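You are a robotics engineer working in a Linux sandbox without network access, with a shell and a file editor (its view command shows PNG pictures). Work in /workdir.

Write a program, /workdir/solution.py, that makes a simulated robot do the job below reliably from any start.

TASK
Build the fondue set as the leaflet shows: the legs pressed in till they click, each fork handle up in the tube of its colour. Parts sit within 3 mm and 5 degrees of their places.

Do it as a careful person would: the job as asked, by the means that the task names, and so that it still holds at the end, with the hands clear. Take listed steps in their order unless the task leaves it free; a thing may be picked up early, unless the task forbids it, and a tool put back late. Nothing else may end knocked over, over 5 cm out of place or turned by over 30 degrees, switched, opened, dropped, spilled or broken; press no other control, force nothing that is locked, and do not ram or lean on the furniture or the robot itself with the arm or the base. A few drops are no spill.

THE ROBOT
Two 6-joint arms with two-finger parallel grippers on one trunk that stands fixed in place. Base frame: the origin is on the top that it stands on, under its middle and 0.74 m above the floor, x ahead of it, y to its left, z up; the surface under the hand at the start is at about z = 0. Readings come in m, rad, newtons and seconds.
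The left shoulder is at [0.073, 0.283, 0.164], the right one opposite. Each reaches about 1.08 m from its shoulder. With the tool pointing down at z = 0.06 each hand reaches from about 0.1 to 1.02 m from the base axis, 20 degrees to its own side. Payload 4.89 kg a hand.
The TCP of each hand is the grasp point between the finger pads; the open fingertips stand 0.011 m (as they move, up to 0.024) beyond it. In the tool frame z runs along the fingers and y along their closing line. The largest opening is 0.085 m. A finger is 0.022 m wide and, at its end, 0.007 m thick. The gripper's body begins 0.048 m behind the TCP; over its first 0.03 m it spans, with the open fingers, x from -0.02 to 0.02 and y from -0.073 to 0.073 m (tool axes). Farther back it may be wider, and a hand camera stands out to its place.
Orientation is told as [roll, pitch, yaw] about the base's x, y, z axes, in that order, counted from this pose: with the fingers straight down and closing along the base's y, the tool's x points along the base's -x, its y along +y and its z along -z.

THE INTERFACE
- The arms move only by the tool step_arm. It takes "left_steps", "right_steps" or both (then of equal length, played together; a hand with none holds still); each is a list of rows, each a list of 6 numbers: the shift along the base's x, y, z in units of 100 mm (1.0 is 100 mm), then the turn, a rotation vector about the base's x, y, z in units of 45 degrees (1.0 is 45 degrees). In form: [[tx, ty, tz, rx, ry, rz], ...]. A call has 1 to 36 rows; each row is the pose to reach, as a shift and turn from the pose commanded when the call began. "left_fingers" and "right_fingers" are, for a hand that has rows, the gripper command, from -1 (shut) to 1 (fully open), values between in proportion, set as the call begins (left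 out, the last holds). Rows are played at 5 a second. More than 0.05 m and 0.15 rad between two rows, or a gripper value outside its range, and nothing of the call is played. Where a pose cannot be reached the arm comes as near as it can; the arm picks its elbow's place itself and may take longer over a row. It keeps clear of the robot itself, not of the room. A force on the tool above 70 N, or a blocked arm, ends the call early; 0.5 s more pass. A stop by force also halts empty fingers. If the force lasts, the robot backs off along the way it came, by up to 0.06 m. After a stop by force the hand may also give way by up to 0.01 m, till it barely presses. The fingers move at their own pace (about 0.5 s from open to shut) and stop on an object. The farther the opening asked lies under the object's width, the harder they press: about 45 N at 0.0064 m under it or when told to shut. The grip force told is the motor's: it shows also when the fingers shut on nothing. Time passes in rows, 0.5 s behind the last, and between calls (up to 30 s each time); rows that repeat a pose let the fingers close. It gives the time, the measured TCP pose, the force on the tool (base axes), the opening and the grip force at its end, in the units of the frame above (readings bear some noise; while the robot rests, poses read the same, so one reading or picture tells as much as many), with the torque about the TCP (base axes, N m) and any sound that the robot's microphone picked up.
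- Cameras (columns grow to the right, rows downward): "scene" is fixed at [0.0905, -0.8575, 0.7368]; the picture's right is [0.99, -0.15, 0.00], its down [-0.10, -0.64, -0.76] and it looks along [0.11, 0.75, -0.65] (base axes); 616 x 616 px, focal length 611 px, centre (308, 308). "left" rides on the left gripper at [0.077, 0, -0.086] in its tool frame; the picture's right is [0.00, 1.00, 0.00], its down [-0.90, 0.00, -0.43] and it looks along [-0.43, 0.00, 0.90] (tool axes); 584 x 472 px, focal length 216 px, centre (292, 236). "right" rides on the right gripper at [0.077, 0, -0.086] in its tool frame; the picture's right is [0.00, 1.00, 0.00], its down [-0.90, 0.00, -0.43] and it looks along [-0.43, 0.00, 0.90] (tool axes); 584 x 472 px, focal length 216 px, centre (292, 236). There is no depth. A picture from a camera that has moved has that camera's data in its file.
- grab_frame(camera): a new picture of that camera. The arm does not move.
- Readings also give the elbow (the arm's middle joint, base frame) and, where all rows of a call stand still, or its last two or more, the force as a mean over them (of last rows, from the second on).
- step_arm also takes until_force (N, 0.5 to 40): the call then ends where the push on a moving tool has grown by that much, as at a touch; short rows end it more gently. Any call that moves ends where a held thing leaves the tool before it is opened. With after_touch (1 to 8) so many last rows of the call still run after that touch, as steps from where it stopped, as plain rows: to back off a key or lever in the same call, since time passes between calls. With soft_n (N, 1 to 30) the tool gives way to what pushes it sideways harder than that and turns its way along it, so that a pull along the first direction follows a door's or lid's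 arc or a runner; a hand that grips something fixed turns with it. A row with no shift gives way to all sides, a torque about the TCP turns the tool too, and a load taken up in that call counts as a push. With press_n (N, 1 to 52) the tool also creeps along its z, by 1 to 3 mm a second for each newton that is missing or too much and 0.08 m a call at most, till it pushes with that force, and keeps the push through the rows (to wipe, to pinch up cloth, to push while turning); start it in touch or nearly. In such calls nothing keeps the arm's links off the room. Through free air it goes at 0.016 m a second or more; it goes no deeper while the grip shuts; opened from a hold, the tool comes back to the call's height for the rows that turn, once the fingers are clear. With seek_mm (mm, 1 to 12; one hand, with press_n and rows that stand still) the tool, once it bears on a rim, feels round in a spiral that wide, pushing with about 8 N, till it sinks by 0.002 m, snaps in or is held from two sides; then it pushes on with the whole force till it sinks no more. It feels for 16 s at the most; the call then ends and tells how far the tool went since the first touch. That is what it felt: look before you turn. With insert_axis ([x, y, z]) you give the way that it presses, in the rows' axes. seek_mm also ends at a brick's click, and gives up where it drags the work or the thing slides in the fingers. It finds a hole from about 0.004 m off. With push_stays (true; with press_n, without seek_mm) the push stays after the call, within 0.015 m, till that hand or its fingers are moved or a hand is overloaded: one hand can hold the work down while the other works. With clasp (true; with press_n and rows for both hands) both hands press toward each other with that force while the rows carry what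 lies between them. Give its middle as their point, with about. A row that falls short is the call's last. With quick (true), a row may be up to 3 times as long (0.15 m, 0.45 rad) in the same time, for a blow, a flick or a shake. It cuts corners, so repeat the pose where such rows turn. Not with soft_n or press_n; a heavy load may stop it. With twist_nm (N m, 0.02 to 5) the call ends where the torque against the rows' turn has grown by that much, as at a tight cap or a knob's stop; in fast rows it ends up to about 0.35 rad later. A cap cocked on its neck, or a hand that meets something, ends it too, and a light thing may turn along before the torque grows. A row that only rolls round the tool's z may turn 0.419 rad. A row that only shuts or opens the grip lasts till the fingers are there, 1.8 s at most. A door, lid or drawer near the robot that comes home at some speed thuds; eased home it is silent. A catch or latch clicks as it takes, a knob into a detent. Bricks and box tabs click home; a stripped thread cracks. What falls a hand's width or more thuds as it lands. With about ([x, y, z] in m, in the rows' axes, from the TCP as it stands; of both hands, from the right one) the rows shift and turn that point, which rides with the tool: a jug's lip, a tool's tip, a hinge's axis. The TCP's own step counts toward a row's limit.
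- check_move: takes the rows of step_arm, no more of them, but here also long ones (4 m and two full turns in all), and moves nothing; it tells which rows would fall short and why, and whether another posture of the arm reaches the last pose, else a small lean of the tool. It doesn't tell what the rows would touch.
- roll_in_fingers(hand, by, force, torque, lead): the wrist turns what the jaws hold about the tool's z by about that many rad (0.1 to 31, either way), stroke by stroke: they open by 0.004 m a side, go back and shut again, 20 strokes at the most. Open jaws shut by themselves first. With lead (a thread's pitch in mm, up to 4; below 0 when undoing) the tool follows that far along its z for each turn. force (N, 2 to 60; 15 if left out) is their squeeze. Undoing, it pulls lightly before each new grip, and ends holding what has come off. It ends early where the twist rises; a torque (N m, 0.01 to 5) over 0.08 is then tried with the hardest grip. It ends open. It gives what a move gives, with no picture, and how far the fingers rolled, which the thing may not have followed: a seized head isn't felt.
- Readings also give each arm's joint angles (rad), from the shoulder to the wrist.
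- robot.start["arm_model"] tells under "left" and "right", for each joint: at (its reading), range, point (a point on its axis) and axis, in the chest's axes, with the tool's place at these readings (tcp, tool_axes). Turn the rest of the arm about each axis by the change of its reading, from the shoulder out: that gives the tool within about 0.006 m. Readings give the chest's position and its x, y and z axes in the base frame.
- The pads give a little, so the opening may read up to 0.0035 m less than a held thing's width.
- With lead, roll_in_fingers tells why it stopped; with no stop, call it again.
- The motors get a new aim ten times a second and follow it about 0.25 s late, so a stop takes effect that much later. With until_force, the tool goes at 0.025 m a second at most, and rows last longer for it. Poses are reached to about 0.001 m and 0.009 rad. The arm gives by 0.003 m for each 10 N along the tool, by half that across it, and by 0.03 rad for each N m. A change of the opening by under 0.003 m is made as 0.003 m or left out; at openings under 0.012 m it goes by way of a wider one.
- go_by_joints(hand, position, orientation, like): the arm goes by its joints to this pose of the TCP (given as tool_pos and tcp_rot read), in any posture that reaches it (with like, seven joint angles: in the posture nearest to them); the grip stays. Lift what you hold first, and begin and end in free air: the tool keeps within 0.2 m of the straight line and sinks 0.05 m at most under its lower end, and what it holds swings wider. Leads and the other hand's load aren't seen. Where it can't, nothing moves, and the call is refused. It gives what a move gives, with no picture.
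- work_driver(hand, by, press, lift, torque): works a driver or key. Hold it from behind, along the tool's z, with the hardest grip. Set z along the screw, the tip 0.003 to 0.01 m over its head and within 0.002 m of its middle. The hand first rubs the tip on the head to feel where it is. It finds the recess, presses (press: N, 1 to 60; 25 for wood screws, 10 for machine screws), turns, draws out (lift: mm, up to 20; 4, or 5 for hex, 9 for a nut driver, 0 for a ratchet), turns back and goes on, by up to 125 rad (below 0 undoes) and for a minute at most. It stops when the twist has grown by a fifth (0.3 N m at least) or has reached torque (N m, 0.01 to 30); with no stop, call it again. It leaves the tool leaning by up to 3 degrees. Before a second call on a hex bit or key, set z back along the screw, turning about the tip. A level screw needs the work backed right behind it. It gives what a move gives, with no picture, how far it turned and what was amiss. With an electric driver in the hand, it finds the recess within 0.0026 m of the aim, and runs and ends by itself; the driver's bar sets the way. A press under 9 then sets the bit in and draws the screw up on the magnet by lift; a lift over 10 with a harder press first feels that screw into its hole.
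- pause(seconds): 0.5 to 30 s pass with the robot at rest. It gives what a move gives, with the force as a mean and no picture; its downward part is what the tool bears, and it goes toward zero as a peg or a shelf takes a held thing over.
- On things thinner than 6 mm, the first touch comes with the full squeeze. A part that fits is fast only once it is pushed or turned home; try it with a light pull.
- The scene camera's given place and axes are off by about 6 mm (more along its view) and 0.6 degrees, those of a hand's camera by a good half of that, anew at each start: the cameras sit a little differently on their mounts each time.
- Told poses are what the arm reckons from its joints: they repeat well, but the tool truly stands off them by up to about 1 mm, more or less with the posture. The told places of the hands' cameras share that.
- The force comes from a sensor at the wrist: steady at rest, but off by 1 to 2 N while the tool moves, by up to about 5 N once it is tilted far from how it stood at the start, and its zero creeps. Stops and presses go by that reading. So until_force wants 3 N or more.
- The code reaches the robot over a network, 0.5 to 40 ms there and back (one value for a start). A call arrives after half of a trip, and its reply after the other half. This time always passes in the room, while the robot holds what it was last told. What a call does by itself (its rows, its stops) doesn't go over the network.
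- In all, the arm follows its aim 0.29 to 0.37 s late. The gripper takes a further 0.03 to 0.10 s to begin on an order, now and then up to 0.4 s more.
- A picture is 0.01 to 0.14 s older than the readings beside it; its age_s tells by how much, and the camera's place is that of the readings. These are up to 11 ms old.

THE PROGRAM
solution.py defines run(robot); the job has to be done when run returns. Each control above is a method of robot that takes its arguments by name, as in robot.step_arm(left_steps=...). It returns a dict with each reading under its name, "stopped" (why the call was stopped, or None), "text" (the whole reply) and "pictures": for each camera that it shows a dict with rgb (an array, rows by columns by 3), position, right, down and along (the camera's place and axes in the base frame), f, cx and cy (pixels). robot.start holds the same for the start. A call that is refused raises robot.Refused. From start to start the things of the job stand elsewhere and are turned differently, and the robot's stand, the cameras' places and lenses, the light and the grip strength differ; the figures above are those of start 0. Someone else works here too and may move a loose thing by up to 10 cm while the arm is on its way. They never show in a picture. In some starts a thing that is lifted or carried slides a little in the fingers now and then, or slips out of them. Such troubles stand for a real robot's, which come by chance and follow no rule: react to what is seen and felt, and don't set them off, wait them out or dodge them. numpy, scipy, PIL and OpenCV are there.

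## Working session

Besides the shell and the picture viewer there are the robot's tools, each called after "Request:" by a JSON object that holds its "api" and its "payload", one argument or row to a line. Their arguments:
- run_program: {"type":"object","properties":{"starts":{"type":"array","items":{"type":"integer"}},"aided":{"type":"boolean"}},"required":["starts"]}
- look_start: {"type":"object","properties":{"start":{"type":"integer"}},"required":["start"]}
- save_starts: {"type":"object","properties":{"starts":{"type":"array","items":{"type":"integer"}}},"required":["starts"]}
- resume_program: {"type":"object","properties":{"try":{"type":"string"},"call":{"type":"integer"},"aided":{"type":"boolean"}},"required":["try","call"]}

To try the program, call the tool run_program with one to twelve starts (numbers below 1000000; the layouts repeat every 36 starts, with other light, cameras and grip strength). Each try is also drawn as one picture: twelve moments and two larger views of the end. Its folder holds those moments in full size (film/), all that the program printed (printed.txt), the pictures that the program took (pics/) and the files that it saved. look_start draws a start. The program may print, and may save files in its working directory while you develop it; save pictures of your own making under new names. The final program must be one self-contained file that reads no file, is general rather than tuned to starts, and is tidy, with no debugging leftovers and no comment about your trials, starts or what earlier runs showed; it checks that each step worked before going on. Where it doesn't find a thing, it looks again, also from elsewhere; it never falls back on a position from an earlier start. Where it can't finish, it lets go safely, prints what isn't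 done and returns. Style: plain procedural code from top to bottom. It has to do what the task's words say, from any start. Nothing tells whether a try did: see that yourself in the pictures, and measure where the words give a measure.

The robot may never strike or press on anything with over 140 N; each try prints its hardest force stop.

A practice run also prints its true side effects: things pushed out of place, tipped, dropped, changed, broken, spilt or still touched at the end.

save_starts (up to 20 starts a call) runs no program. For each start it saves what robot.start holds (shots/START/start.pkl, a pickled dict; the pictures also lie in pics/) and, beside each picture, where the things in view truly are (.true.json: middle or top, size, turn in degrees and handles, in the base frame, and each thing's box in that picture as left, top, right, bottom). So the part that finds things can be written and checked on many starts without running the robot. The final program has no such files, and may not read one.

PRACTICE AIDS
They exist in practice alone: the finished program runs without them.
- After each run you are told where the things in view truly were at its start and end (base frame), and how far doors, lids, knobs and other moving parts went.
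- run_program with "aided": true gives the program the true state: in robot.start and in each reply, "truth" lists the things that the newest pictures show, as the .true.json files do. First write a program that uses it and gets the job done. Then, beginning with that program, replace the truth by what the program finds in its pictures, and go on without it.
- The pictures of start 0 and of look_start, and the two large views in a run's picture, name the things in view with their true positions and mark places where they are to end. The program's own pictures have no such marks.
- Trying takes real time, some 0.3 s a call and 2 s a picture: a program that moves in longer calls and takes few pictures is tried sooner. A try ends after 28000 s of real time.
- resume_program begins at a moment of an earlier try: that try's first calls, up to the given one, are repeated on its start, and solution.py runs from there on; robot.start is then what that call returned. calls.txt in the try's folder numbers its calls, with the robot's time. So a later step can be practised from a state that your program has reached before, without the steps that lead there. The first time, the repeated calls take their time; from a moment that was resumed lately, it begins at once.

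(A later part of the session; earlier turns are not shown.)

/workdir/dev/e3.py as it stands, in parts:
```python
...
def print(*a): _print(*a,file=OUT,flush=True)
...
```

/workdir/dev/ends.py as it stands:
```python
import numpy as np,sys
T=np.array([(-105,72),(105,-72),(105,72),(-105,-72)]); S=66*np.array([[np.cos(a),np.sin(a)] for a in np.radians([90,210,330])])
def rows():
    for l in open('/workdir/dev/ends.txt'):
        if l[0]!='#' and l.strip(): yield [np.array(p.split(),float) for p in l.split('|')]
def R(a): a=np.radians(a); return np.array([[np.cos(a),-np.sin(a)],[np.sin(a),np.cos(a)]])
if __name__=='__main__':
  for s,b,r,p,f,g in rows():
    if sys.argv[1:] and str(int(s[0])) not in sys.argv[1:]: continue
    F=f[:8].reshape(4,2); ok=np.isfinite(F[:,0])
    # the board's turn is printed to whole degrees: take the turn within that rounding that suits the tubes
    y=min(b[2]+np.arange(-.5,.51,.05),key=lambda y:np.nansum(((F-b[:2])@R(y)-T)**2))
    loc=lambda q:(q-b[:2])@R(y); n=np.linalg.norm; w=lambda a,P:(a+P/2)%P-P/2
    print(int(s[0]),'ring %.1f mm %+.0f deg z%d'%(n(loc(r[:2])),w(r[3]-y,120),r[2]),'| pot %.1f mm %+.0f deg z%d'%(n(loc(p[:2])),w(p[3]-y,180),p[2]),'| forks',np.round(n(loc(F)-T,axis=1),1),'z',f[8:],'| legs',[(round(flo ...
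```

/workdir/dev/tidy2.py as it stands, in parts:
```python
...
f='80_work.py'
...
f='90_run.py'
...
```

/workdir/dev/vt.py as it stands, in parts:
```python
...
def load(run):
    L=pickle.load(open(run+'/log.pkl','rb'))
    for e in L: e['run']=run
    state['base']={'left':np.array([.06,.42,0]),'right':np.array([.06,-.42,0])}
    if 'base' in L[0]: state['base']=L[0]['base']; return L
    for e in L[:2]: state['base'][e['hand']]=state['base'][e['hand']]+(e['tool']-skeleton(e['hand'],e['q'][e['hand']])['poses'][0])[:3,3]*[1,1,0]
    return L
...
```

Request:
{"api": "run_program", "payload": {
  "starts": [24,25,26,27,28,29],
  "aided": false
}}

```text
start 24: the program ran to its end; ended at 878 s after 523 calls; force stops 0; side effects: none; picture: runs/033_start24/film.png
truly, at the start (base frame, m): basalt board middle [0.362, -0.055, 0.036], turned -96.0 degrees; burner cup middle [0.16, -0.053, 0.012], turned -112.0 degrees; fuel tin middle [0.355, -0.42, 0.016], turned -9.0 degrees; flame crown middle [0.248, -0.388, 0.009], turned 96.0 degrees; stand ring middle [0.418, 0.197, 0.005], turned -72.0 degrees; enamel caquelon middle [0.407, -0.295, 0.035], turned 177.0 degrees; green dipping fork middle [0.316, 0.399, 0.101], turned -102.0 degrees; blue dipping fork middle [0.37, 0.388, 0.101], turned -102.0 degrees; yellow dipping fork middle [0.423, 0.376, 0.101], turned -102.0 degrees; red dipping fork middle [0.477, 0.364, 0.101], turned -102.0 degrees; stand leg middle [0.147, 0.255, 0.057], turned 110.0 degrees; stand leg middle [0.165, 0.204, 0.057], turned 110.0 degrees; stand leg middle [0.184, 0.152, 0.057], turned 110.0 degrees; leaflet middle [0.643, -0.057, 0.133], turned -88.0 degrees; fork rack middle [0.396, 0.382, 0.016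], turned -12.0 degrees; leg rack middle [0.165, 0.204, 0.016], turned -70.0 degrees
truly, at the end (base frame, m): basalt board middle [0.362, -0.055, 0.036], turned -96.0 degrees; stand ring middle [0.361, -0.054, 0.109], turned -96.0 degrees; enamel caquelon middle [0.362, -0.055, 0.137], turned -97.0 degrees; green dipping fork middle [0.444, 0.041, 0.109], turned -170.0 degrees; blue dipping fork middle [0.279, -0.151, 0.109], turned -170.0 degrees; yellow dipping fork middle [0.421, -0.167, 0.109], turned -170.0 degrees; red dipping fork middle [0.302, 0.057, 0.109], turned -154.0 degrees; stand leg middle [0.323, -0.108, 0.065], turned 58.0 degrees; stand leg middle [0.335, 0.006, 0.065], turned 73.0 degrees; leg rack middle [0.165, 0.203, 0.016], turned -70.0 degrees
The fondue set is built.

start 25: the program ran to its end; ended at 921 s after 524 calls; force stops 0; side effects: none; picture: runs/033_start25/film.png
truly, at the start (base frame, m): basalt board middle [0.381, 0.139, 0.036], turned -90.0 degrees; burner cup middle [0.219, -0.066, 0.012], turned -65.0 degrees; fuel tin middle [0.158, 0.054, 0.016], turned -17.0 degrees; flame crown middle [0.179, -0.331, 0.009], turned 117.0 degrees; stand ring middle [0.426, 0.41, 0.005], turned 168.0 degrees; enamel caquelon middle [0.384, -0.159, 0.035], turned -110.0 degrees; green dipping fork middle [0.297, 0.628, 0.101], turned -112.0 degrees; blue dipping fork middle [0.348, 0.607, 0.101], turned -112.0 degrees; yellow dipping fork middle [0.399, 0.587, 0.101], turned -112.0 degrees; red dipping fork middle [0.45, 0.566, 0.101], turned -112.0 degrees; stand leg middle [0.276, 0.456, 0.057], turned 84.0 degrees; stand leg middle [0.27, 0.401, 0.057], turned 84.0 degrees; stand leg middle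 [0.264, 0.347, 0.057], turned 84.0 degrees; leaflet middle [0.605, 0.087, 0.133], turned -86.0 degrees
truly, at the end (base frame, m): basalt board middle [0.381, 0.139, 0.036], turned -90.0 degrees; burner cup middle [0.382, 0.14, 0.028], turned -54.0 degrees; flame crown middle [0.381, 0.14, 0.049], turned -153.0 degrees; stand ring middle [0.381, 0.14, 0.109], turned 150.0 degrees; enamel caquelon middle [0.382, 0.14, 0.137], turned -90.0 degrees; green dipping fork middle [0.452, 0.246, 0.109], turned -171.0 degrees; blue dipping fork middle [0.309, 0.034, 0.109], turned 159.0 degrees; yellow dipping fork middle [0.454, 0.036, 0.109], turned -178.0 degrees; red dipping fork middle [0.343, 0.255, 0.023], turned 148.0 degrees; stand leg middle [0.348, 0.196, 0.065], turned 39.0 degrees; stand leg middle [0.349, 0.082, 0.065], turned 68.0 degrees; stand leg middle [0.447, 0.14, 0.065], turned 114.0 degrees; leg rack middle [0.27, 0.401, 0.016], turned -96.0 degrees; leaflet middle [0.605, 0.087, 0.133], turned -86.0 degrees
Not done; these parts are not in place: red fork

start 26: the program ran to its end; ended at 618 s after 353 calls; force stops 0; side effects: none; picture: runs/033_start26/film.png
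truly, at the start (base frame, m): basalt board middle [0.408, -0.144, 0.036], turned -85.0 degrees; burner cup middle [0.229, -0.494, 0.012], turned 16.0 degrees; fuel tin middle [0.214, -0.305, 0.016], turned -108.0 degrees; flame crown middle [0.205, -0.179, 0.009], turned 8.0 degrees; stand ring middle [0.389, 0.156, 0.005], turned -85.0 degrees; enamel caquelon middle [0.438, -0.489, 0.035], turned -80.0 degrees; green dipping fork middle [0.162, 0.29, 0.101], turned -92.0 degrees; blue dipping fork middle [0.217, 0.289, 0.101], turned -91.0 degrees; yellow dipping fork middle [0.272, 0.287, 0.101], turned -92.0 degrees; red dipping fork middle [0.327, 0.286, 0.101], turned -92.0 degrees; stand leg middle [0.184, 0.065, 0.057], turned 116.0 degrees; stand leg middle [0.208, 0.016, 0.057], turned 116.0 degrees; stand leg middle [0.233, -0.033, 0.057], turned 116.0 degrees; leaflet middle [0.639, -0.077, 0.133], turned -93.0 degrees
truly, at the end (base frame, m): basalt board middle [0.408, -0.144, 0.036], turned -85.0 degrees; stand ring middle [0.408, -0.145, 0.109], turned -85.0 degrees; enamel caquelon middle [0.407, -0.145, 0.137], turned -85.0 degrees; green dipping fork middle [0.47, -0.034, 0.109], turned -102.0 degrees; blue dipping fork middle [0.346, -0.256, 0.109], turned -146.0 degrees; yellow dipping fork middle [0.488, -0.243, 0.109], turned -147.0 degrees; red dipping fork middle [0.327, -0.047, 0.109], turned -132.0 degrees; stand leg middle [0.38, -0.204, 0.065], turned 76.0 degrees; stand leg middle [0.37, -0.09, 0.065], turned 91.0 degrees; fork rack middle [0.245, 0.287, 0.016], turned -2.0 degrees; leaflet middle [0.639, -0.077, 0.133], turned -93.0 degrees
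The fondue set is built.

start 27: the program ran to its end; ended at 1262 s after 732 calls; force stops 0; side effects: none; picture: runs/033_start27/film.png
truly, at the start (base frame, m): basalt board middle [0.367, -0.002, 0.036], turned -91.0 degrees; burner cup middle [0.207, -0.108, 0.012], turned 109.0 degrees; fuel tin middle [0.239, -0.262, 0.016], turned 103.0 degrees; flame crown middle [0.219, -0.365, 0.009], turned 157.0 degrees; stand ring middle [0.408, 0.266, 0.005], turned 77.0 degrees; enamel caquelon middle [0.408, -0.269, 0.035], turned -104.0 degrees; green dipping fork middle [0.245, 0.404, 0.101], turned -87.0 degrees; blue dipping fork middle [0.3, 0.407, 0.101], turned -87.0 degrees; yellow dipping fork middle [0.355, 0.41, 0.101], turned -87.0 degrees; red dipping fork middle [0.41, 0.413, 0.101], turned -87.0 degrees; stand leg middle [0.198, 0.273, 0.057], turned 99.0 degrees; stand leg middle [0.206, 0.218, 0.057], turned 99.0 degrees; stand leg middle [0.214, 0.164, 0.057], turned 99.0 degrees; leaflet middle [0.652, -0.023, 0.133], turned -89.0 degrees; fork rack middle [0.328, 0.408, 0.016], turned 3.0 degrees
truly, at the end (base frame, m): basalt board middle [0.367, -0.001, 0.036], turned -91.0 degrees; stand ring middle [0.367, -0.002, 0.109], turned 29.0 degrees; enamel caquelon middle [0.367, -0.002, 0.137], turned -91.0 degrees; green dipping fork middle [0.44, 0.103, 0.109], turned -118.0 degrees; blue dipping fork middle [0.293, -0.105, 0.109], turned -165.0 degrees; yellow dipping fork middle [0.438, -0.108, 0.109], turned -165.0 degrees; red dipping fork middle [0.296, 0.104, 0.109], turned -135.0 degrees; stand leg middle [0.333, -0.058, 0.065], turned 53.0 degrees; stand leg middle [0.335, 0.056, 0.065], turned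 83.0 degrees; leg rack middle [0.205, 0.218, 0.016], turned -82.0 degrees; fork rack middle [0.328, 0.408, 0.016], turned 3.0 degrees
The fondue set is built.

start 28: the program ran to its end; ended at 1043 s after 558 calls; force stops 0; side effects: none; picture: runs/033_start28/film.png
truly, at the start (base frame, m): basalt board middle [0.388, 0.122, 0.036], turned -102.0 degrees; burner cup middle [0.256, -0.326, 0.012], turned -160.0 degrees; fuel tin middle [0.25, -0.173, 0.016], turned -46.0 degrees; flame crown middle [0.087, 0.075, 0.009], turned -137.0 degrees; stand ring middle [0.425, 0.411, 0.005], turned 92.0 degrees; enamel caquelon middle [0.449, -0.184, 0.035], turned 6.0 degrees; green dipping fork middle [0.218, 0.577, 0.101], turned -100.0 degrees; blue dipping fork middle [0.272, 0.567, 0.101], turned -100.0 degrees; yellow dipping fork middle [0.326, 0.557, 0.101], turned -100.0 degrees; red dipping fork middle [0.38, 0.548, 0.101], turned -100.0 degrees; stand leg middle [0.229, 0.43, 0.057], turned 92.0 degrees; stand leg middle [0.231, 0.376, 0.057], turned 92.0 degrees; stand leg middle [0.233, 0.321, 0.057], turned 92.0 degrees; leaflet middle [0.633, 0.14, 0.133], turned -92.0 degrees; fork rack middle [0.299, 0.562, 0.016], turned -10.0 degrees; leg rack middle [0.231, 0.376, 0.016], turned -88.0 degrees
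truly, at the end (base frame, m): basalt board middle [0.388, 0.122, 0.036], turned -102.0 degrees; stand ring middle [0.389, 0.122, 0.109], turned 18.0 degrees; enamel caquelon middle [0.389, 0.121, 0.137], turned 78.0 degrees; green dipping fork middle [0.481, 0.21, 0.109], turned -6.0 degrees; blue dipping fork middle [0.296, 0.034, 0.109], turned 142.0 degrees; yellow dipping fork middle [0.438, 0.005, 0.109], turned -155.0 degrees; red dipping fork middle [0.339, 0.239, 0.109], turned -157.0 degrees; stand leg middle [0.344, 0.073, 0.065], turned 50.0 degrees; leg rack middle [0.232, 0.376, 0.016], turned -88.0 degrees; leaflet middle [0.633, 0.14, 0.133], turned -92.0 degrees
The fondue set is built.

start 29: the program ran to its end; ended at 775 s after 456 calls; force stops 0; side effects: none; picture: runs/033_start29/film.png
truly, at the start (base frame, m): basalt board middle [0.349, -0.014, 0.036], turned 79.0 degrees; burner cup middle [0.148, 0.077, 0.012], turned 70.0 degrees; fuel tin middle [0.126, -0.186, 0.016], turned -170.0 degrees; flame crown middle [0.231, -0.438, 0.009], turned -106.0 degrees; stand ring middle [0.437, 0.312, 0.005], turned 71.0 degrees; enamel caquelon middle [0.427, -0.312, 0.035], turned -6.0 degrees; green dipping fork middle [0.304, 0.5, 0.101], turned -85.0 degrees; blue dipping fork middle [0.359, 0.505, 0.101], turned -85.0 degrees; yellow dipping fork middle [0.414, 0.51, 0.101], turned -85.0 degrees; red dipping fork middle [0.469, 0.515, 0.101], turned -85.0 degrees; stand leg middle [0.238, 0.337, 0.057], turned 112.0 degrees; stand leg middle [0.258, 0.286, 0.057], turned 112.0 degrees; stand leg middle [0.279, 0.235, 0.057], turned 112.0 degrees; leaflet middle [0.652, 0.019, 0.133], turned -90.0 degrees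; fork rack middle [0.386, 0.508, 0.016], turned 5.0 degrees
truly, at the end (base frame, m): basalt board middle [0.349, -0.014, 0.036], turned 79.0 degrees; stand ring middle [0.349, -0.015, 0.109], turned 79.0 degrees; enamel caquelon middle [0.349, -0.013, 0.137], turned 79.0 degrees; green dipping fork middle [0.259, -0.105, 0.109], turned 172.0 degrees; blue dipping fork middle [0.44, 0.075, 0.109], turned -156.0 degrees; yellow dipping fork middle [0.3, 0.102, 0.109], turned -142.0 degrees; red dipping fork middle [0.399, -0.131, 0.109], turned -156.0 degrees; stand leg middle [0.285, -0.001, 0.065], turned 85.0 degrees; fork rack middle [0.385, 0.508, 0.016], turned 5.0 degrees; leg rack middle [0.258, 0.286, 0.016], turned -68.0 degrees
The fondue set is built.
```

```bash
cd /workdir; cmp solution.py dev/solution_v7_tidy.py && echo same; cat >> dev/ends.txt <<'EOF'
24 | 362 -55 -96 | 361 -54 109 -96 | 362 -55 137 -97 | 444 41 279 -151 421 -167 302 57 109 | 323 -108 65 335 6 65
25 | 381 139 -90 | 381 140 109 150 | 382 140 137 -90 | 452 246 309 34 454 36 nan nan 109 | 348 196 65 349 82 65 447 140 65
26 | 408 -144 -85 | 408 -145 109 -85 | 407 -145 137 -85 | 470 -34 346 -256 488 -243 327 -47 109 | 380 -204 65 370 -90 65
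27 | 367 -1 -91 | 367 -2 109 29 | 367 -2 137 -91 | 440 103 293 -105 438 -108 296 104 109 | 333 -58 65 335 56 65
28 | 388 122 -102 | 389 122 109 18 | 389 121 137 78 | 481 210 296 34 438 5 339 239 109 | 344 73 65
29 | 349 -14 79 | 349 -15 109 79 | 349 -13 137 79 | 259 -105 440 75 300 102 399 -131 109 | 285 -1 65
EOF
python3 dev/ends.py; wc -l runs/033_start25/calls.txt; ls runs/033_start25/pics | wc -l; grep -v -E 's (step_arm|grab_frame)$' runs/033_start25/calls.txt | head
```

```text
same
20 ring 1.0 mm +1 deg z109 | pot 1.0 mm +1 deg z137 | forks [1.3 0.3 1.1 1.6] z [109.] | legs [(1.0, 65), (0.7, 65)]
21 ring 0.0 mm -0 deg z109 | pot 1.4 mm -0 deg z137 | forks [1.3 1.  1.8 0.5] z [109.] | legs [(0.6, 65), (0.1, 65)]
22 ring 0.0 mm +0 deg z109 | pot 1.4 mm +0 deg z137 | forks [0.8 1.5 0.3 0.8] z [109.] | legs [(0.4, 65), (1.0, 65)]
23 ring 1.0 mm +0 deg z109 | pot 1.0 mm -1 deg z137 | forks [0.6 0.4 0.4 0.8] z [109.] | legs [(0.3, 65), (0.7, 65)]
24 ring 1.4 mm +0 deg z109 | pot 0.0 mm -1 deg z137 | forks [1.2 0.4 1.  0.3] z [109.] | legs [(0.2, 65), (0.8, 65)]
25 ring 1.0 mm -0 deg z109 | pot 1.4 mm -0 deg z137 | forks [1.4 1.1 1.4 nan] z [109.] | legs [(0.5, 65), (0.7, 65), (0.4, 65)]
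26 ring 1.0 mm -0 deg z109 | pot 1.4 mm -0 deg z137 | forks [1.1 1.1 1.3 1.2] z [109.] | legs [(0.3, 65), (0.0, 65)]
27 ring 1.0 mm -0 deg z109 | pot 1.0 mm -0 deg z137 | forks [0.3 0.7 1.2 0.9] z [109.] | legs [(0.4, 65), (0.6, 65)]
28 ring 1.0 mm -0 deg z109 | pot 1.4 mm -0 deg z137 | forks [1.1 0.2 1.  0.5] z [109.] | legs [(0.2, 65)]
29 ring 1.0 mm +0 deg z109 | pot 1.0 mm +0 deg z137 | forks [1.9 0.3 1.8 0.6] z [109.] | legs [(0.9, 65)]
524 runs/033_start25/calls.txt
356
```

View /workdir/runs/033_start25/film.png

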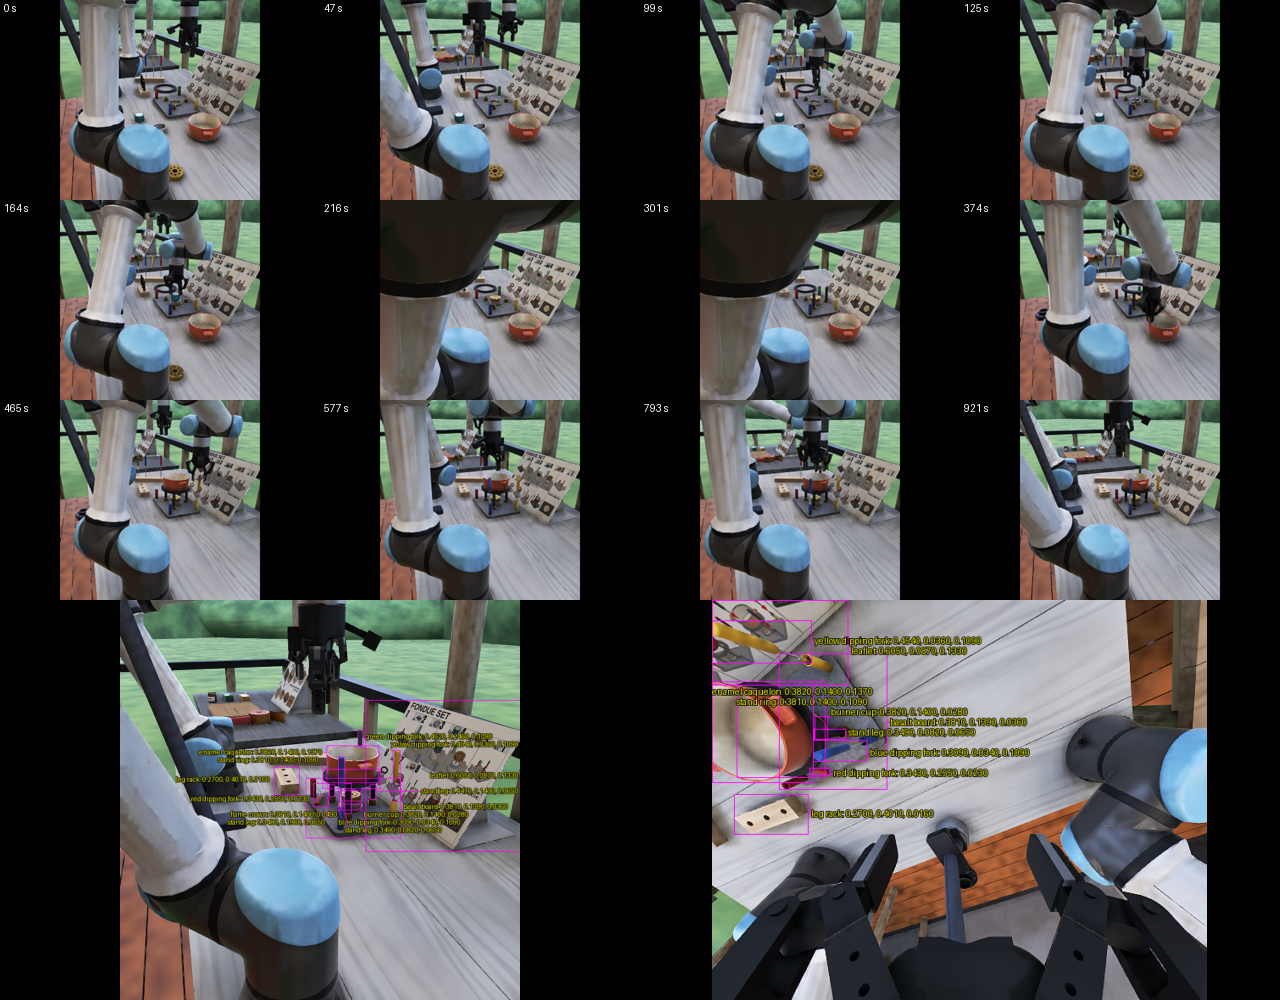

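```bash
cd /workdir; python3 - <<'EOF'
import glob,json
calls={int(l.split()[0]):l.split()[1] for l in open('runs/033_start25/calls.txt')}
J=sorted(glob.glob('runs/033_start25/pics/*.json'))
for j in J[95:]:
    p=json.load(open(j)); print(j.split('/')[-1][:-5],[round(x*1000) for x in p['position']],end=' | ')
EOF
echo; grep -c grab runs/033_start25/calls.txt; cat dev/s.py | head -40; cat dev/n.sh; cat dev/mk_resume.py
```

```text
330_left [254, 89, 367] | 332_left [255, 89, 337] | 337_left [255, 88, 347] | 339_left [235, 55, 347] | 343_left [235, 55, 276] | 345_left [235, 55, 276] | 349_left [235, 55, 347] | 352_right [255, -19, 347] | 355_right [256, -19, 277] | 357_right [256, -19, 277] | 361_right [257, -18, 347] | 364_right [237, 14, 347] | 367_right [236, 15, 276] | 369_right [236, 15, 276] | 373_right [236, 15, 346] | 376_left [255, 90, 347] | 379_left [255, 90, 277] | 381_left [255, 89, 277] | 386_left [255, 89, 347] | 390_right [310, -42, 347] | 393_right [312, -42, 276] | 395_right [312, -42, 276] | 399_right [310, -42, 346] | 401_right [257, -20, 346] | 405_right [257, -20, 277] | 407_right [257, -20, 277] | 411_right [257, -20, 346] | 414_left [233, 35, 346] | 417_left [232, 35, 276] | 419_left [232, 35, 276] | 423_left [234, 35, 347] | 428_right [309, -43, 346] | 431_right [312, -42, 277] | 433_right [311, -43, 276] | 437_right [310, -44, 346] | 440_left [255, 89, 346] | 443_left [254, 90, 276] | 445_left [255, 90, 276] | 450_left [254, 90, 346] | 453_right [254, -19, 347] | 456_right [256, -19, 277] | 458_right [256, -20, 277] | 462_right [255, -22, 346] | 464_left [258, 562, 339] | 467_left [258, 562, 268] | 469_left [258, 562, 269] | 473_left [258, 562, 339] | 476_left [376, 245, 367] | 478_left [375, 246, 336] | 483_left [376, 245, 347] | 485_left [432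, 171, 346] | 488_left [432, 171, 276] | 490_left [432, 171, 276] | 494_left [433, 171, 346] | 496_left [398, 190, 347] | 499_left [398, 191, 276] | 501_left [398, 192, 277] | 506_left [397, 192, 347] | 508_left [397, 510, 339] | 511_left [394, 512, 269] | 513_left [394, 512, 269] | 517_left [394, 512, 339] | 524_left [391, 350, 446] | 526_left [280, 282, 446] | 528_left [388, 210, 446] | 531_right [183, -50, 446] | 533_right [145, -173, 446] | 535_right [272, -157, 446] | 537_left [321, 132, 307] | 539_left [236, 230, 316] | 541_left [360, 267, 307] | 545_left [361, 266, 447] | 547_left [237, 229, 446] | 550_left [322, 132, 446] | 552_right [274, -157, 446] | 554_right [145, -174, 446] | 556_right [184, -50, 447] | 560_left [322, 131, 446] | 562_left [237, 229, 446] | 564_left [361, 266, 446] | 566_right [184, -50, 447] | 568_right [145, -174, 446] | 570_right [274, -158, 446] | 
175
"""s.py RUN [START..]: one-line-per-event summary of debug runs"""
import sys,glob,re
for d in sorted(glob.glob(f'/workdir/runs/{int(sys.argv[1]):03d}_start*'),key=lambda d:int(d.split('start')[-1])):
    if len(sys.argv)>2 and d.split('start')[-1] not in sys.argv[2:]: continue
    out=[]; last=''; n=t=''; prev=None; checked=False
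    for i,l in enumerate(open(d+'/notes.txt'),1):
        m=re.match(r'\s+#(\d+) \S+ . t=([\d.]+)',l)
        if m: n,t=m.groups()
        if l.startswith('>>> install'):
            m=re.match(r'>>> install \[(.*?) (left|right) <.*? l([\d.]+)>',l); tl=round(180-float(m[3])); at=i; name=m[1]; checked=False
            tag=f"|{m[1].split()[0][:3]}:{m[2][0]}{tl or ''}"
            if tag!=prev: out.append(tag)
            prev=tag
        elif l.startswith('  check_place'): checked=True
        elif l.startswith('  grip'): checked=False
        elif l.startswith('<<< install') and 'True' not in l: out.append('t' if checked and 'fork' in name else f'FAIL@{at}')
        elif l.startswith('>>> survey'): out.append(f'S@{i}')
        elif l.startswith('  find_things'): out.append('r')
        elif l.startswith('<<< calibrate') and 'True' not in l: out.append('CALFAIL')
        elif 'SLID' in l and 'held_pose pot' not in l:
            v=[abs(float(x)) for x in re.search(r'SLID \[(.*?)\]',l)[1].split(',')]
            if max(v)>2: out.append('slid%.0f@%d'%(max(v),i))
        elif 'seek_mm' in l: out.append(f'seek@{i}')
        elif 'left the tool' in l: out.append(f'SLIP@{i}')
        elif l.startswith('DROPPED'): out.append('DROP'+l.split('<')[0].split()[-1][0]+f'@{i}')
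        elif l.startswith('  inspected'): out.append('i'+l.split('[')[1][:4])
        elif l.startswith('  choose_stopover'): out.append('nostop' if 'None' in l[-22:] and '<' not in l else 'stopover')
        elif 'thud' in l: out.append('thud')
        elif 'REFUSED' in l or 'Traceback' in l: out.append(l.strip()[:60]+f'@{i}')
        elif m and 'stopped' in l and ('force on the tool change' not in l or not re.search(r' (lower|rise):',l)): out.append(f'STOP@{i}')
        elif m and 'short' in l: out.append(f'short@{i}')
        elif l.startswith('  board') and 'False' in l: out.append(f'noboard@{i}')
        elif l.startswith(('  locate','  top')):
            e=re.search(r'ERR (\S+) (\S+)',l)
            if l.rstrip().endswith('None'): out.append(f'none@{i}')
            elif e and max(abs(float(e[1])),abs(float(e[2])))>2.5: out.append(f'err{e[1]},{e[2]}@{i}')
        elif l.startswith('FINAL'): out.append('\n    '+l.strip())
        elif l.startswith('cpu'): last=l[:9]
    print(d.split('start')[-1],f'n={n} t={t}',last,' '.join(out).replace(' |','|').replace(' t t',' tt').replace('t t','tt'),open(d+'/printed.txt').read().strip()[-90:].replace('\n',' '))
#!/bin/sh
# n.sh RUN START from to : notes, compact
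sed -n "${3:-1},${4:-9999}p" /workdir/runs/$(printf %03d $(expr $1 + 0))_start$2/notes.txt | grep -v "look_round\|draw_back\|  find [^b]" | sed 's/{[a-z]*_fingers:[-0-9.]*}//; s/{until_force:[0-9]*}//; s/ (left hand)//; s/ (right hand)//; s/: the force on the tool changed.*//; s/ tilt 0$//; s/^ *//; s/, / /g' | cut -c1-${W:-170}
"""mk_resume.py RUNDIR:CALL ... : prints python that restores the state logged at the last picture up to that call"""
import sys,pickle,base64
S=[]
for a in sys.argv[1:]:
    r,c=a.split(':'); L=pickle.load(open('/workdir/runs/'+r+'/log.pkl','rb')); e=[e for e in L if e['call']<=int(c)][-1]
    S.append((e['hand'],e['tool'],{k:e[k] for k in('base','mount','where','aboard')}))
print(f'''
import pickle,base64
def restore(robot):
    class R: start=dict(robot.start,arm_model={{h:{{"point":[[0,0,0]]}} for h in HANDS}})
    start_up(R); state['robot']=robot; S=pickle.loads(base64.b64decode({base64.b64encode(pickle.dumps(S))!r}))
    state.update(min(S,key=lambda s:np.linalg.norm(s[1]-tool_pose(s[0])))[2])
    state['done']=set(state['aboard'])
''')
```

```bash
cd /workdir; python3 - <<'EOF'
import cv2,numpy as np
T=[]
for n in ('511_left','513_left','517_left','524_left','528_left','537_left','539_left','541_left'):
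    im=cv2.imread(f'runs/033_start25/pics/{n}.png')[:400,42:542]; im=cv2.resize(im,(400,320)); cv2.putText(im,n,(4,16),0,.6,(255,0,255),2); T.append(im)
cv2.imwrite('/tmp/f.jpg',np.vstack([np.hstack(T[:4]),np.hstack(T[4:])]),[1,92])
EOF
grep -n grab runs/033_start25/calls.txt | tail -26 | tr '\n' ';'; tail -62 runs/033_start25/calls.txt | tr '\n' ';'
```

```text
460:460 795.0 s grab_frame;462:462 798.3 s grab_frame;465:465 803.5 s grab_frame;467:467 805.6 s grab_frame;471:471 810.8 s grab_frame;478:478 825.1 s grab_frame;480:480 829.3 s grab_frame;482:482 833.5 s grab_frame;484:484 837.8 s grab_frame;486:486 842.0 s grab_frame;488:488 846.3 s grab_frame;490:490 864.1 s grab_frame;492:492 868.4 s grab_frame;494:494 872.7 s grab_frame;498:498 877.6 s grab_frame;500:500 881.9 s grab_frame;502:502 886.0 s grab_frame;504:504 887.3 s grab_frame;506:506 891.5 s grab_frame;508:508 895.7 s grab_frame;512:512 899.8 s grab_frame;514:514 904.1 s grab_frame;516:516 908.3 s grab_frame;518:518 909.5 s grab_frame;520:520 913.8 s grab_frame;522:522 918.0 s grab_frame;463 800.0 s step_arm;464 803.5 s step_arm;465 803.5 s grab_frame;466 805.6 s step_arm;467 805.6 s grab_frame;468 807.0 s step_arm;469 809.2 s step_arm;470 810.7 s step_arm;471 810.8 s grab_frame;472 813.5 s step_arm;473 815.2 s step_arm;474 816.9 s step_arm;475 818.6 s step_arm;476 821.1 s step_arm;477 825.0 s step_arm;478 825.1 s grab_frame;479 829.2 s step_arm;480 829.3 s grab_frame;481 833.5 s step_arm;482 833.5 s grab_frame;483 837.7 s step_arm;484 837.8 s grab_frame;485 842.0 s step_arm;486 842.0 s grab_frame;487 846.2 s step_arm;488 846.3 s grab_frame;489 864.1 s step_arm;490 864.1 s grab_frame;491 868.4 s step_arm;492 868.4 s grab_frame;493 872.6 s step_arm;494 872.7 s grab_frame;495 875.4 s step_arm;496 876.5 s step_arm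;497 877.6 s step_arm;498 877.6 s grab_frame;499 881.8 s step_arm;500 881.9 s grab_frame;501 886.0 s step_arm;502 886.0 s grab_frame;503 887.2 s step_arm;504 887.3 s grab_frame;505 891.4 s step_arm;506 891.5 s grab_frame;507 895.6 s step_arm;508 895.7 s grab_frame;509 897.6 s step_arm;510 898.7 s step_arm;511 899.8 s step_arm;512 899.8 s grab_frame;513 904.0 s step_arm;514 904.1 s grab_frame;515 908.2 s step_arm;516 908.3 s grab_frame;517 909.5 s step_arm;518 909.5 s grab_frame;519 913.8 s step_arm;520 913.8 s grab_frame;521 918.0 s step_arm;522 918.0 s grab_frame;523 919.8 s step_arm;524 920.9 s step_arm;
```

View /tmp/f.jpg

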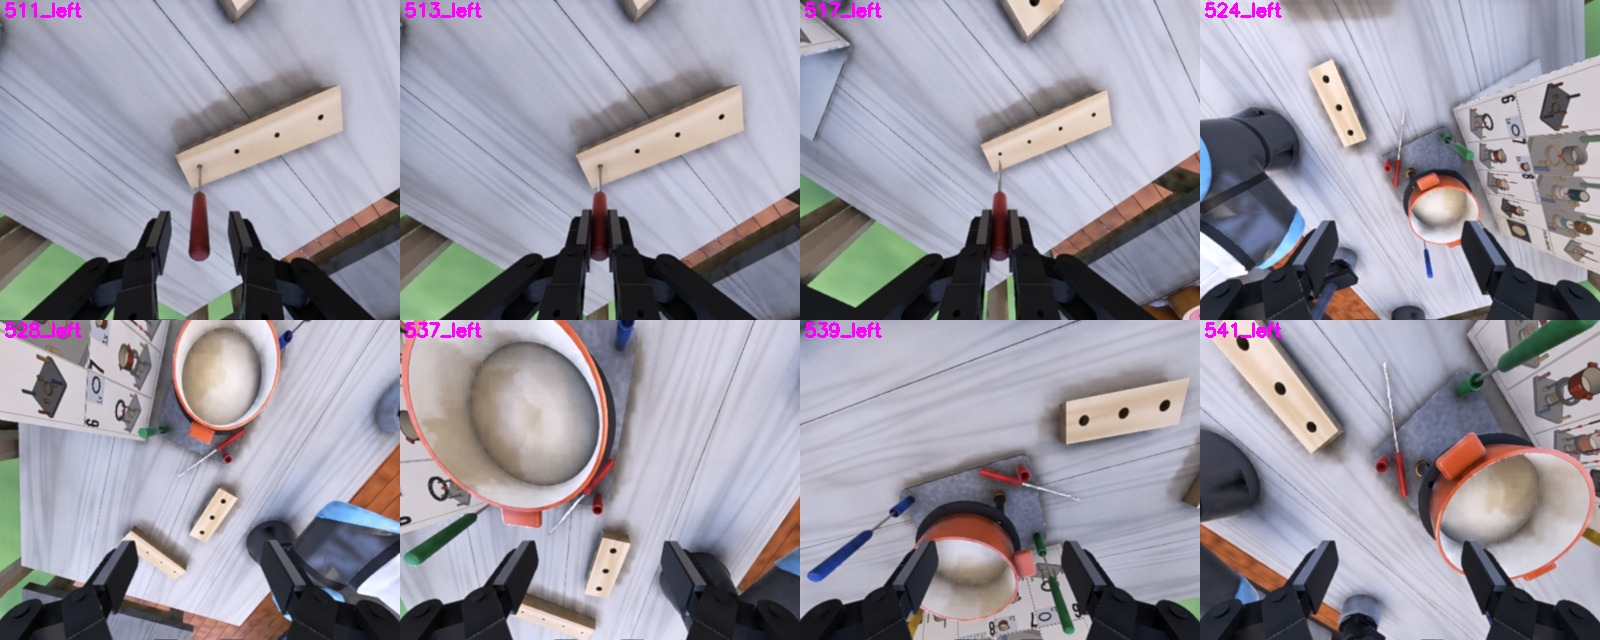

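```bash
cd /workdir; cat dev/drop.py; cat dev/e12.py; cat dev/pl.py; cat dev/aid.py | head -40; cat dev/sim2.py
```

```text
# ---- development probe: drops parts on purpose, once each
CAP=2500
_rng=np.random.default_rng(SEED); _plan={}; _play=play
import sys as _s
def play(hand,poses,gap=None,**o):
    name=state['held'][0] if state['held'] else None
    if name and kind_of(name) in DROP_KINDS:
        if not _plan: _rng.random(int(abs(state['robot'].start['right_tool_pos'][0]*1e4))%97)
        if name not in _plan: _plan[name]=['lift' if _rng.random()<.35 else 'carry',_rng.random()]
        f=_s._getframe(1); names=[]
        while f: names.append(f.f_code.co_name); f=f.f_back
        phase='carry' if 'carry' in names else 'lift' if 'lift_out' in names and 'until_force' not in o else None
        if phase==_plan[name][0] and abs(gap_of(hand)-GRIP[kind_of(name)][0])<.004:
            if phase=='carry' and len(poses)>10 and _rng.random()<.2: _plan[name][0]='carry'; return _play(hand,poses,gap,**o)
            _plan[name][0]='done'; k=max(1,int(_plan[name][1]*len(poses)))
            _play(hand,poses[:k]); _play(hand,(poses[k:]+[poses[-1]]*2)[:2],min(GRIP[kind_of(name)][0]+.016,.085)); dbg('DROPPED',name,phase,_fmt(state['aim'][hand]))
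            rise_=raised(state['aim'][hand],.03); _play(hand,[state['aim'][hand]]*3); _play(hand,[rise_]*4,0.0)
            return False
    return _play(hand,poses,gap,**o)
SEED=1; DROP_KINDS=('leg','fork'); FORK_PLACINGS=1; STAGES=(LEGS,('ring',),('pot',),FORKS)
def build():
    survey(PARTS)
    pass
    all(do_stage(names) for names in STAGES)
# ---- development probe: drops parts on purpose, once each
CAP=2500
_rng=np.random.default_rng(SEED); _plan={}; _play=play
import sys as _s
def play(hand,poses,gap=None,**o):
    name=state['held'][0] if state['held'] else None
    if name and kind_of(name) in DROP_KINDS:
        if not _plan: _rng.random(int(abs(state['robot'].start['right_tool_pos'][0]*1e4))%97)
        if name not in _plan: _plan[name]=['lift' if _rng.random()<.35 else 'carry',_rng.random()]
        f=_s._getframe(1); names=[]
        while f: names.append(f.f_code.co_name); f=f.f_back
        phase='carry' if 'carry' in names else 'lift' if 'lift_out' in names and 'until_force' not in o else None
        if phase==_plan[name][0] and abs(gap_of(hand)-GRIP[kind_of(name)][0])<.004:
            if phase=='carry' and len(poses)>10 and _rng.random()<.2: _plan[name][0]='carry'; return _play(hand,poses,gap,**o)
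            _plan[name][0]='done'; k=max(1,int(_plan[name][1]*len(poses)))
            _play(hand,poses[:k]); _play(hand,(poses[k:]+[poses[-1]]*2)[:2],min(GRIP[kind_of(name)][0]+.016,.085)); dbg('DROPPED',name,phase,_fmt(state['aim'][hand]))
            rise_=raised(state['aim'][hand],.03); _play(hand,[state['aim'][hand]]*3); _play(hand,[rise_]*4,0.0)
            return False
    return _play(hand,poses,gap,**o)
"""exec: planning state from the last logged picture of a run"""
import glob,pickle,sys,time
for f in sorted(glob.glob('/workdir/dev/src/*.py')): exec(compile(open(f).read(),f,'exec'))
np.set_printoptions(precision=3,suppress=True,linewidth=200)
def from_log(run,k=-1):
    e=pickle.load(open(f'/workdir/runs/{run}/log.pkl','rb'))[k]; state.clear()
    state.update(base=e['base'],where=dict(e['where']),aboard=dict(e['aboard']),done=set(e["aboard"]),calibrated=set(HANDS),slipped={},fallen=set(e['fallen']),held=(),placings=[],tried={n:[] for n in PARTS},missed={n:[] for n in PARTS},mount=e['mount'])
    state['aim']={h:skeleton(h,e['q'][h])['poses'][0] for h in HANDS}
    state['reading']={h+'_finger_gap':.085 for h in HANDS}
    return e
def from_truth(T):
    W={}; legs=[]
    for t in T:
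        n=t['name']; c=t['centre']; P=flat_pose(c[0],c[1],np.radians(t['yaw']),t['foot_top_z'][0])
        n={'basalt board':'board','burner cup':'cup','fuel tin':'tin','flame crown':'crown','stand ring':'ring','enamel caquelon':'pot'}.get(n,n.replace(' dipping',''))
        if n=='stand leg': legs.append(P)
        elif n=='leaflet': W[n]=shift(0.5)
        elif 'rack' not in n: W[n]=P
    for n,P in zip(LEGS,sorted(legs,key=lambda P:P[1,3])): W[n]=P
    for n in list(W):
        if kind_of(n) in('leg','fork'): W[n+"'s rack"]=W[n]
    return W
def jobs():
    B=state['where']['board']
    return ([(n,raised(B,SEAT[n]),t) for n,t in(('cup',('cup',)),('tin',('cup',)),('crown',('tin','cup')))]
      +[(n,B@shift(*s,SEAT['leg']),(n,)) for n,s in zip(LEGS,SOCKETS)]+[('ring',raised(B,SEAT['ring']),('ring',)),('pot',raised(B,SEAT['pot']),('ring',))]
      +[(c+' fork',B@shift(*s,SEAT['fork']),(c+' fork',)) for c,s in TUBES.items()])
"""sim2.py FROM TO: the whole program's planning on true (seed<20) and perturbed layouts, with a kinematic stand-in robot"""
import sys,glob,pickle,time
sys.path.insert(0,'/workdir/dev')
from layouts import truth
for f in sorted(glob.glob('/workdir/dev/src/*.py')): exec(compile(open(f).read(),f,'exec'))
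exec(open('/workdir/dev/aid.py').read())
np.set_printoptions(precision=3,suppress=True,linewidth=200)
GROUPS=[('board',),('cup',),('tin',),('crown',),('pot',),('ring',),LEGS,FORKS]
def pts(W,g):
    out=[]
    for n in g:
        if n=='board': out+=[[*p,0] for p in apply(W[n],grid((-.125,-.092),(.125,.092),.023))]
        else: out+=[[*W[n][:2,3],0,RACK_RADIUS*.8 if n in RODS else SIZE[n][0]]]+([[*p,.018] for p in apply(W[n],[[.075,0,0],[-.075,0,0]])] if n=='pot' else [])
    return np.array(out)
def layout(seed):
    s=seed%20; W=from_truth(truth(s)); W={n:P for n,P in W.items() if 'rack' not in n and n!='leaflet'}; rng=np.random.default_rng(seed)
    if any(n not in W for g in GROUPS for n in g):
        W0=from_truth(truth((s+1)%20)); W.update({n:W0[n] for g in GROUPS for n in g if n not in W and n not in LEGS})
        if 'third leg' not in W: W['third leg']=shift(*(W['second leg'][:3,3]-W['first leg'][:3,3]))@W['second leg']
    robot=np.array([[.06,.42,0,.095],[.06,-.42,0,.095],[0,0,0,.075]])
    for _ in range(3*(seed>=20)):
        for g in GROUPS:
            for _ in range(30):
                c=np.mean([W[n][:3,3] for n in g],0)*[1,1,0]
                yaw=rng.normal(0,.12)+(rng.integers(4)*np.pi/2 if len(g)==1 else 0)
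                M=shift(*(c+[*rng.normal(0,.025,2),0]))@turn('z',yaw)@shift(*-c); V=dict(W,**{n:M@W[n] for n in g}); p=pts(V,g)
                if ball_gaps(p,np.concatenate([pts(V,h) for h in GROUPS if h!=g]))>.025 and ball_gaps(p,robot)>0 and (p[:,0]+p[:,3]).max()<.535 and (p[:,0]-p[:,3]).min()>.02 and abs(p[:,1]).max()<.66: W=V; break
    return W
class R: pass
def play(hand,poses,gap=None,**o):
    state['aim'][hand]=poses[-1]; state['calls']+=1
    if gap is not None: state['reading'][hand+'_finger_gap']=gap
    return True
def look(hand): return state['aim'][hand]
def find_things(views):
    LOG.append('S'); W=state['where']; taken=[]
    for n,P in TRUE.items():
        if n not in W:
            W[n]=shift(*RNG.normal(0,.002,2))@P
            if n in RODS: W[n+"'s rack"]=W[n]
        taken+=blocks_of(n,P)
    push_back_leaflet(taken); return []
def fit(views,o,P,*a,**k): return P
def rating(views,o,P,*a,**k): return .6 if sum(apart(v,P)<.3 for v in views)>=2 else LOG.append('nocal') or 0.
def without_parts(v,*a,**k): return v
def install(name,hand,grasp,stopover):
    k=kind_of(name); W=state['where']; pick=stance(name,W[name])@grasp; tl=round(np.degrees(np.arccos(-grasp[2,2]).clip(0)))
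    if name in state['aboard']: COUNT[name]+=1; return name not in FORKS or COUNT[name]>1
    LOG.append(f"{name[:3]}:{hand[0]}{tl or ''}"+('>stop' if stopover is not None else '')+('(uncal)' if hand not in state.get('calibrated',HANDS) else ''))
    state['tried'][name].append((hand,state['aim'][hand])); state['held']=(name,); state['reading'][hand+'_finger_gap']=GRIP[k][0]
    target=target_of(name) if stopover is None else stopover; spin=carry(name,hand,inverse(grasp),target); state['held']=()
    if spin is None: LOG.append('NOCARRY'); return False
    state['aim'][hand]=raised(target@spin@grasp,.07); W[name]=target
    if stopover is not None: return False
    note_aboard(name,target); state['tried'][name].clear(); return name not in FORKS
def sim(seed):
    global TRUE,LOG,RNG,COUNT
    TRUE=layout(seed); LOG=[]; RNG=np.random.default_rng(seed); COUNT={n:0 for n in PARTS}
    r=R(); r.start=pickle.load(open(f'/workdir/shots/{seed%20}/start.pkl','rb')); start_up(r); state['calls']=0
    g=min(block_gaps(shoulder_balls(skeleton(h,posture_now(h))),np.array([b for n,P in TRUE.items() for b in blocks_of(n,P)]))[0] for h in HANDS)
    if g<-.008 and seed>=20: return None
    t0=time.time(); build()
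    return [n for n in PARTS if n not in state['aboard']],[n for n in PARTS if n not in state['done']],g,time.time()-t0
if __name__=='__main__':
    bad=0; N=0
    for seed in ([int(a) for a in sys.argv[2:]] if sys.argv[1]=='only' else range(int(sys.argv[1]),int(sys.argv[2]))):
        r=sim(seed)
        if r is None: continue
        N+=1; bad+=bool(r[0])
        if r[1] or sys.argv[1]=='only' or any('uncal' in l or 'NOC' in l for l in LOG): print(seed,'MISSING' if r[0] else 'unchecked' if r[1] else 'ok',len(r[0]),r[1][-1:],'g%.3f'%r[2],'B',TRUE['board'][:2,3],round(np.degrees(yaw_of(TRUE['board']))),' '.join(LOG).replace(' S S','SS')[-110:],flush=True)
    print('failed',bad,'of',N)
```

```bash
cd /workdir; grep -H "left the tool" runs/*/notes.txt | sed 's#runs/##; s#/notes.txt:##; s/F=.*//' | cut -c1-120; ls runs/*/notes.txt | wc -l
```

```text
006_start4lift    l t=97.1 p=[0.1297, 0.0266, 0.0936] 
009_start36   #41 fetch:1126 l t=100.1 p=[0.2087, -0.4167, 0.092] 
009_start36   #191 rise:1076 r t=398.2 p=[0.326, -0.0822, 0.1378] 
017_start38   #214 carry:1216 l t=395.5 p=[0.451, 0.3681, 0.416] 
020_start42   #210 rise:1315 l t=468.9 p=[0.1701, 0.0134, 0.1945] 
020_start43   #79 lift_out:1385 l t=183.4 p=[0.3952, 0.0053, 0.1688] 
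022_start53   #39 carry:1407 r t=100.7 p=[0.3868, -0.0725, 0.1227] 
023_start83   #37 lift_out:1390 r t=96.9 p=[0.2443, -0.4693, 0.1089] 
023_start83   #61 lift_out:1390 r t=140.2 p=[0.243, -0.4681, 0.0953] 
026_start85   #179 lift_out:1479 l t=349.1 p=[0.4038, 0.1341, 0.1248] 
026_start88   #231 rise:1400 r t=415.1 p=[0.3009, -0.0433, 0.2191] 
031_start152   #59 carry:1531 r t=139.3 p=[0.3495, 0.1021, 0.1346] 
031_start152   #148 lift_out:1513 l t=368.3 p=[0.2398, -0.2092, 0.1125] 
031_start152   #286 carry:1531 r t=704.4 p=[0.3171, 0.0674, 0.1602] 
84
```

```bash
cd /workdir; python3 - <<'EOF'
import cv2,numpy as np
a=cv2.imread('runs/033_start25/pics/541_left.png')[40:240,230:350]; b=cv2.imread('runs/033_start25/pics/539_left.png')[150:250,250:410]
a=cv2.resize(a,None,fx=3.5,fy=3.5,interpolation=cv2.INTER_CUBIC); b=cv2.resize(b,None,fx=4,fy=4,interpolation=cv2.INTER_CUBIC)
o=np.zeros((700,420+640,3),np.uint8); o[:,:420]=a; o[:400,420:]=b; cv2.imwrite('/tmp/f.jpg',o,[1,92])
EOF
python3 - <<'EOF'
import json,glob
t=json.load(open(sorted(glob.glob('/workdir/shots/0/pics/*scene.true.json'))[0]))
t=t if isinstance(t,list) else t.get('things',t)
print([x for x in t if 'red dip' in x['name'] or 'rack' in x['name']])
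EOF
grep -h "FINAL\|DROPPED" runs/02[015]_*/notes.txt | cut -c1-110 | head -50
```

```text
[{'name': 'red dipping fork', 'centre': [0.473, 0.433, 0.101], 'size': [0.013, 0.013, 0.185], 'yaw': -73.0, 'tilt': 0, 'foot_top_z': [0.008, 0.193], 'box': [382, 105, 392, 171]}, {'name': 'leg rack', 'centre': [0.207, 0.238, 0.016], 'size': [0.16, 0.056, 0.032], 'yaw': -56.0, 'tilt': 0, 'foot_top_z': [0.0, 0.032], 'box': [249, 203, 318, 256]}, {'name': 'fork rack', 'centre': [0.394, 0.409, 0.016], 'size': [0.215, 0.056, 0.031], 'yaw': 17.0, 'tilt': 0, 'foot_top_z': [0.0, 0.031], 'box': [307, 164, 398, 204]}]
DROPPED second leg carry <279.4 -23.2 158.4 y-138.6 l179.9>
DROPPED first leg lift <209.2 294.6 160.7 y-120.1 l179.9>
DROPPED third leg lift <170.8 13.7 99.0 y119.9 l179.8>
FINAL cup 260.3/0 tin 441.5/0 cro 426.5/0 rin 341.2/0 caq 318.6/0/y77 gre 596.2/0 blu 343.6/0 yel 464.5/0 red 
DROPPED second leg carry <414.4 -16.9 158.6 y-151.2 l179.6>
DROPPED third leg carry <119.4 17.4 160.1 y-119.9 l179.7>
DROPPED first leg lift <225.5 244.2 159.9 y-165.1 l179.9>
DROPPED red fork lift <387.5 371.9 252.5 y-164.9 l179.8>
DROPPED green fork lift <230.7 421.4 251.6 y-45.0 l167.9>
DROPPED blue fork lift <284.1 407.1 252.2 y-149.9 l179.8>
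DROPPED yellow fork lift <337.3 389.7 251.6 y-165.1 l179.7>
FINAL cup 239.0/0 tin 416.6/0 cro 322.7/0 rin 1.0/0 caq 2.2/0/y3 gre 0.2/0 blu 3.6/2 yel 3.8/3 red 4.3/3
DROPPED cup carry <348.8 103.6 122.3 y149.5 l179.8>
DROPPED tin carry <378.5 16.0 174.7 y-143.8 l179.8>
FINAL cup 1.0/0 tin 190.9/90 rin 228.1/0 caq 214.9/0/y-24 gre 469.3/0 blu 349.9/0 yel 509.9/0 red 335.0/0 cro 
DROPPED cup carry <332.4 -120.2 122.1 y-157.1 l179.6>
DROPPED crown lift <257.1 -452.0 64.5 y180.0 l168.2>
DROPPED pot carry <292.9 -212.9 206.9 y-177.5 l179.5>
FINAL cup 1.4/0 tin 1.0/0 cro 1.0/0 rin 1.0/0 caq 0.0/0/y3 gre 574.2/0 blu 448.7/0 yel 601.2/0 red 421.6/0
DROPPED cup lift <120.5 17.3 71.3 y15.0 l179.9>
DROPPED tin carry <353.4 -31.3 134.4 y-141.7 l179.8>
DROPPED crown lift <235.9 -302.6 63.0 y29.9 l179.8>
DROPPED ring carry <423.7 280.7 169.4 y-178.0 l179.8>
DROPPED pot lift <291.7 -161.6 109.3 y-144.4 l179.6>
FINAL cup 0.0/0 tin 1.0/0 cro 0.0/0 rin 1.0/0 caq 0.0/0/y0 gre 478.1/0 blu 517.6/0 yel 573.7/0 red 311.0/0
DROPPED cup carry <297.4 -413.7 164.0 y-169.0 l168.5>
DROPPED tin carry <233.9 -58.6 134.7 y-131.4 l179.8>
FINAL tin 116.3/180 cro 241.8/0 rin 274.9/0 caq 298.6/0/y11 gre 386.1/0 blu 550.3/0 yel 447.2/0 red 676.2/0 cu
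DROPPED first leg carry <209.8 203.0 250.0 y-112.7 l179.9>
DROPPED third leg carry <254.1 102.4 160.9 y-123.4 l179.9>
DROPPED red fork carry <502.8 319.3 265.1 y-179.9 l180.0>
DROPPED blue fork carry <364.7 262.0 265.7 y171.4 l179.9>
DROPPED green fork carry <373.0 411.5 415.3 y-153.7 l179.8>
DROPPED yellow fork lift <431.4 446.0 253.0 y-149.9 l179.9>
FINAL cup 234.4/0 tin 435.0/0 cro 427.3/0 rin 0.0/0 caq 0.0/0/y1 gre 4.6/3 blu 1.0/0 yel 3.2/3 red 546.6/107
DROPPED second leg carry <331.5 -106.1 158.6 y133.1 l180.0>
DROPPED third leg carry <326.4 -9.6 160.7 y-136.8 l179.6>
FINAL cup 202.1/0 tin 192.4/0 cro 286.6/0 rin 261.2/0 caq 492.8/0/y-83 gre 390.7/0 blu 580.2/0 yel 533.9/0 red
DROPPED first leg carry <319.9 61.8 160.5 y-132.8 l179.9>
DROPPED third leg lift <153.9 213.4 160.3 y-105.1 l179.8>
DROPPED second leg lift <130.2 164.1 160.6 y-104.7 l179.5>
DROPPED yellow fork lift <371.1 369.7 252.5 y-165.0 l179.8>
DROPPED blue fork lift <318.0 375.1 252.6 y-165.2 l179.9>
DROPPED green fork lift <263.5 380.6 252.7 y-149.9 l179.8>
DROPPED red fork lift <422.2 364.1 252.3 y-165.0 l178.0>
FINAL cup 496.7/0 tin 260.0/0 cro 292.4/0 rin 1.0/0 caq 1.4/0/y1 gre 22.6/52 blu 3.6/3 yel 5.0/3 red 3.5/3
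```

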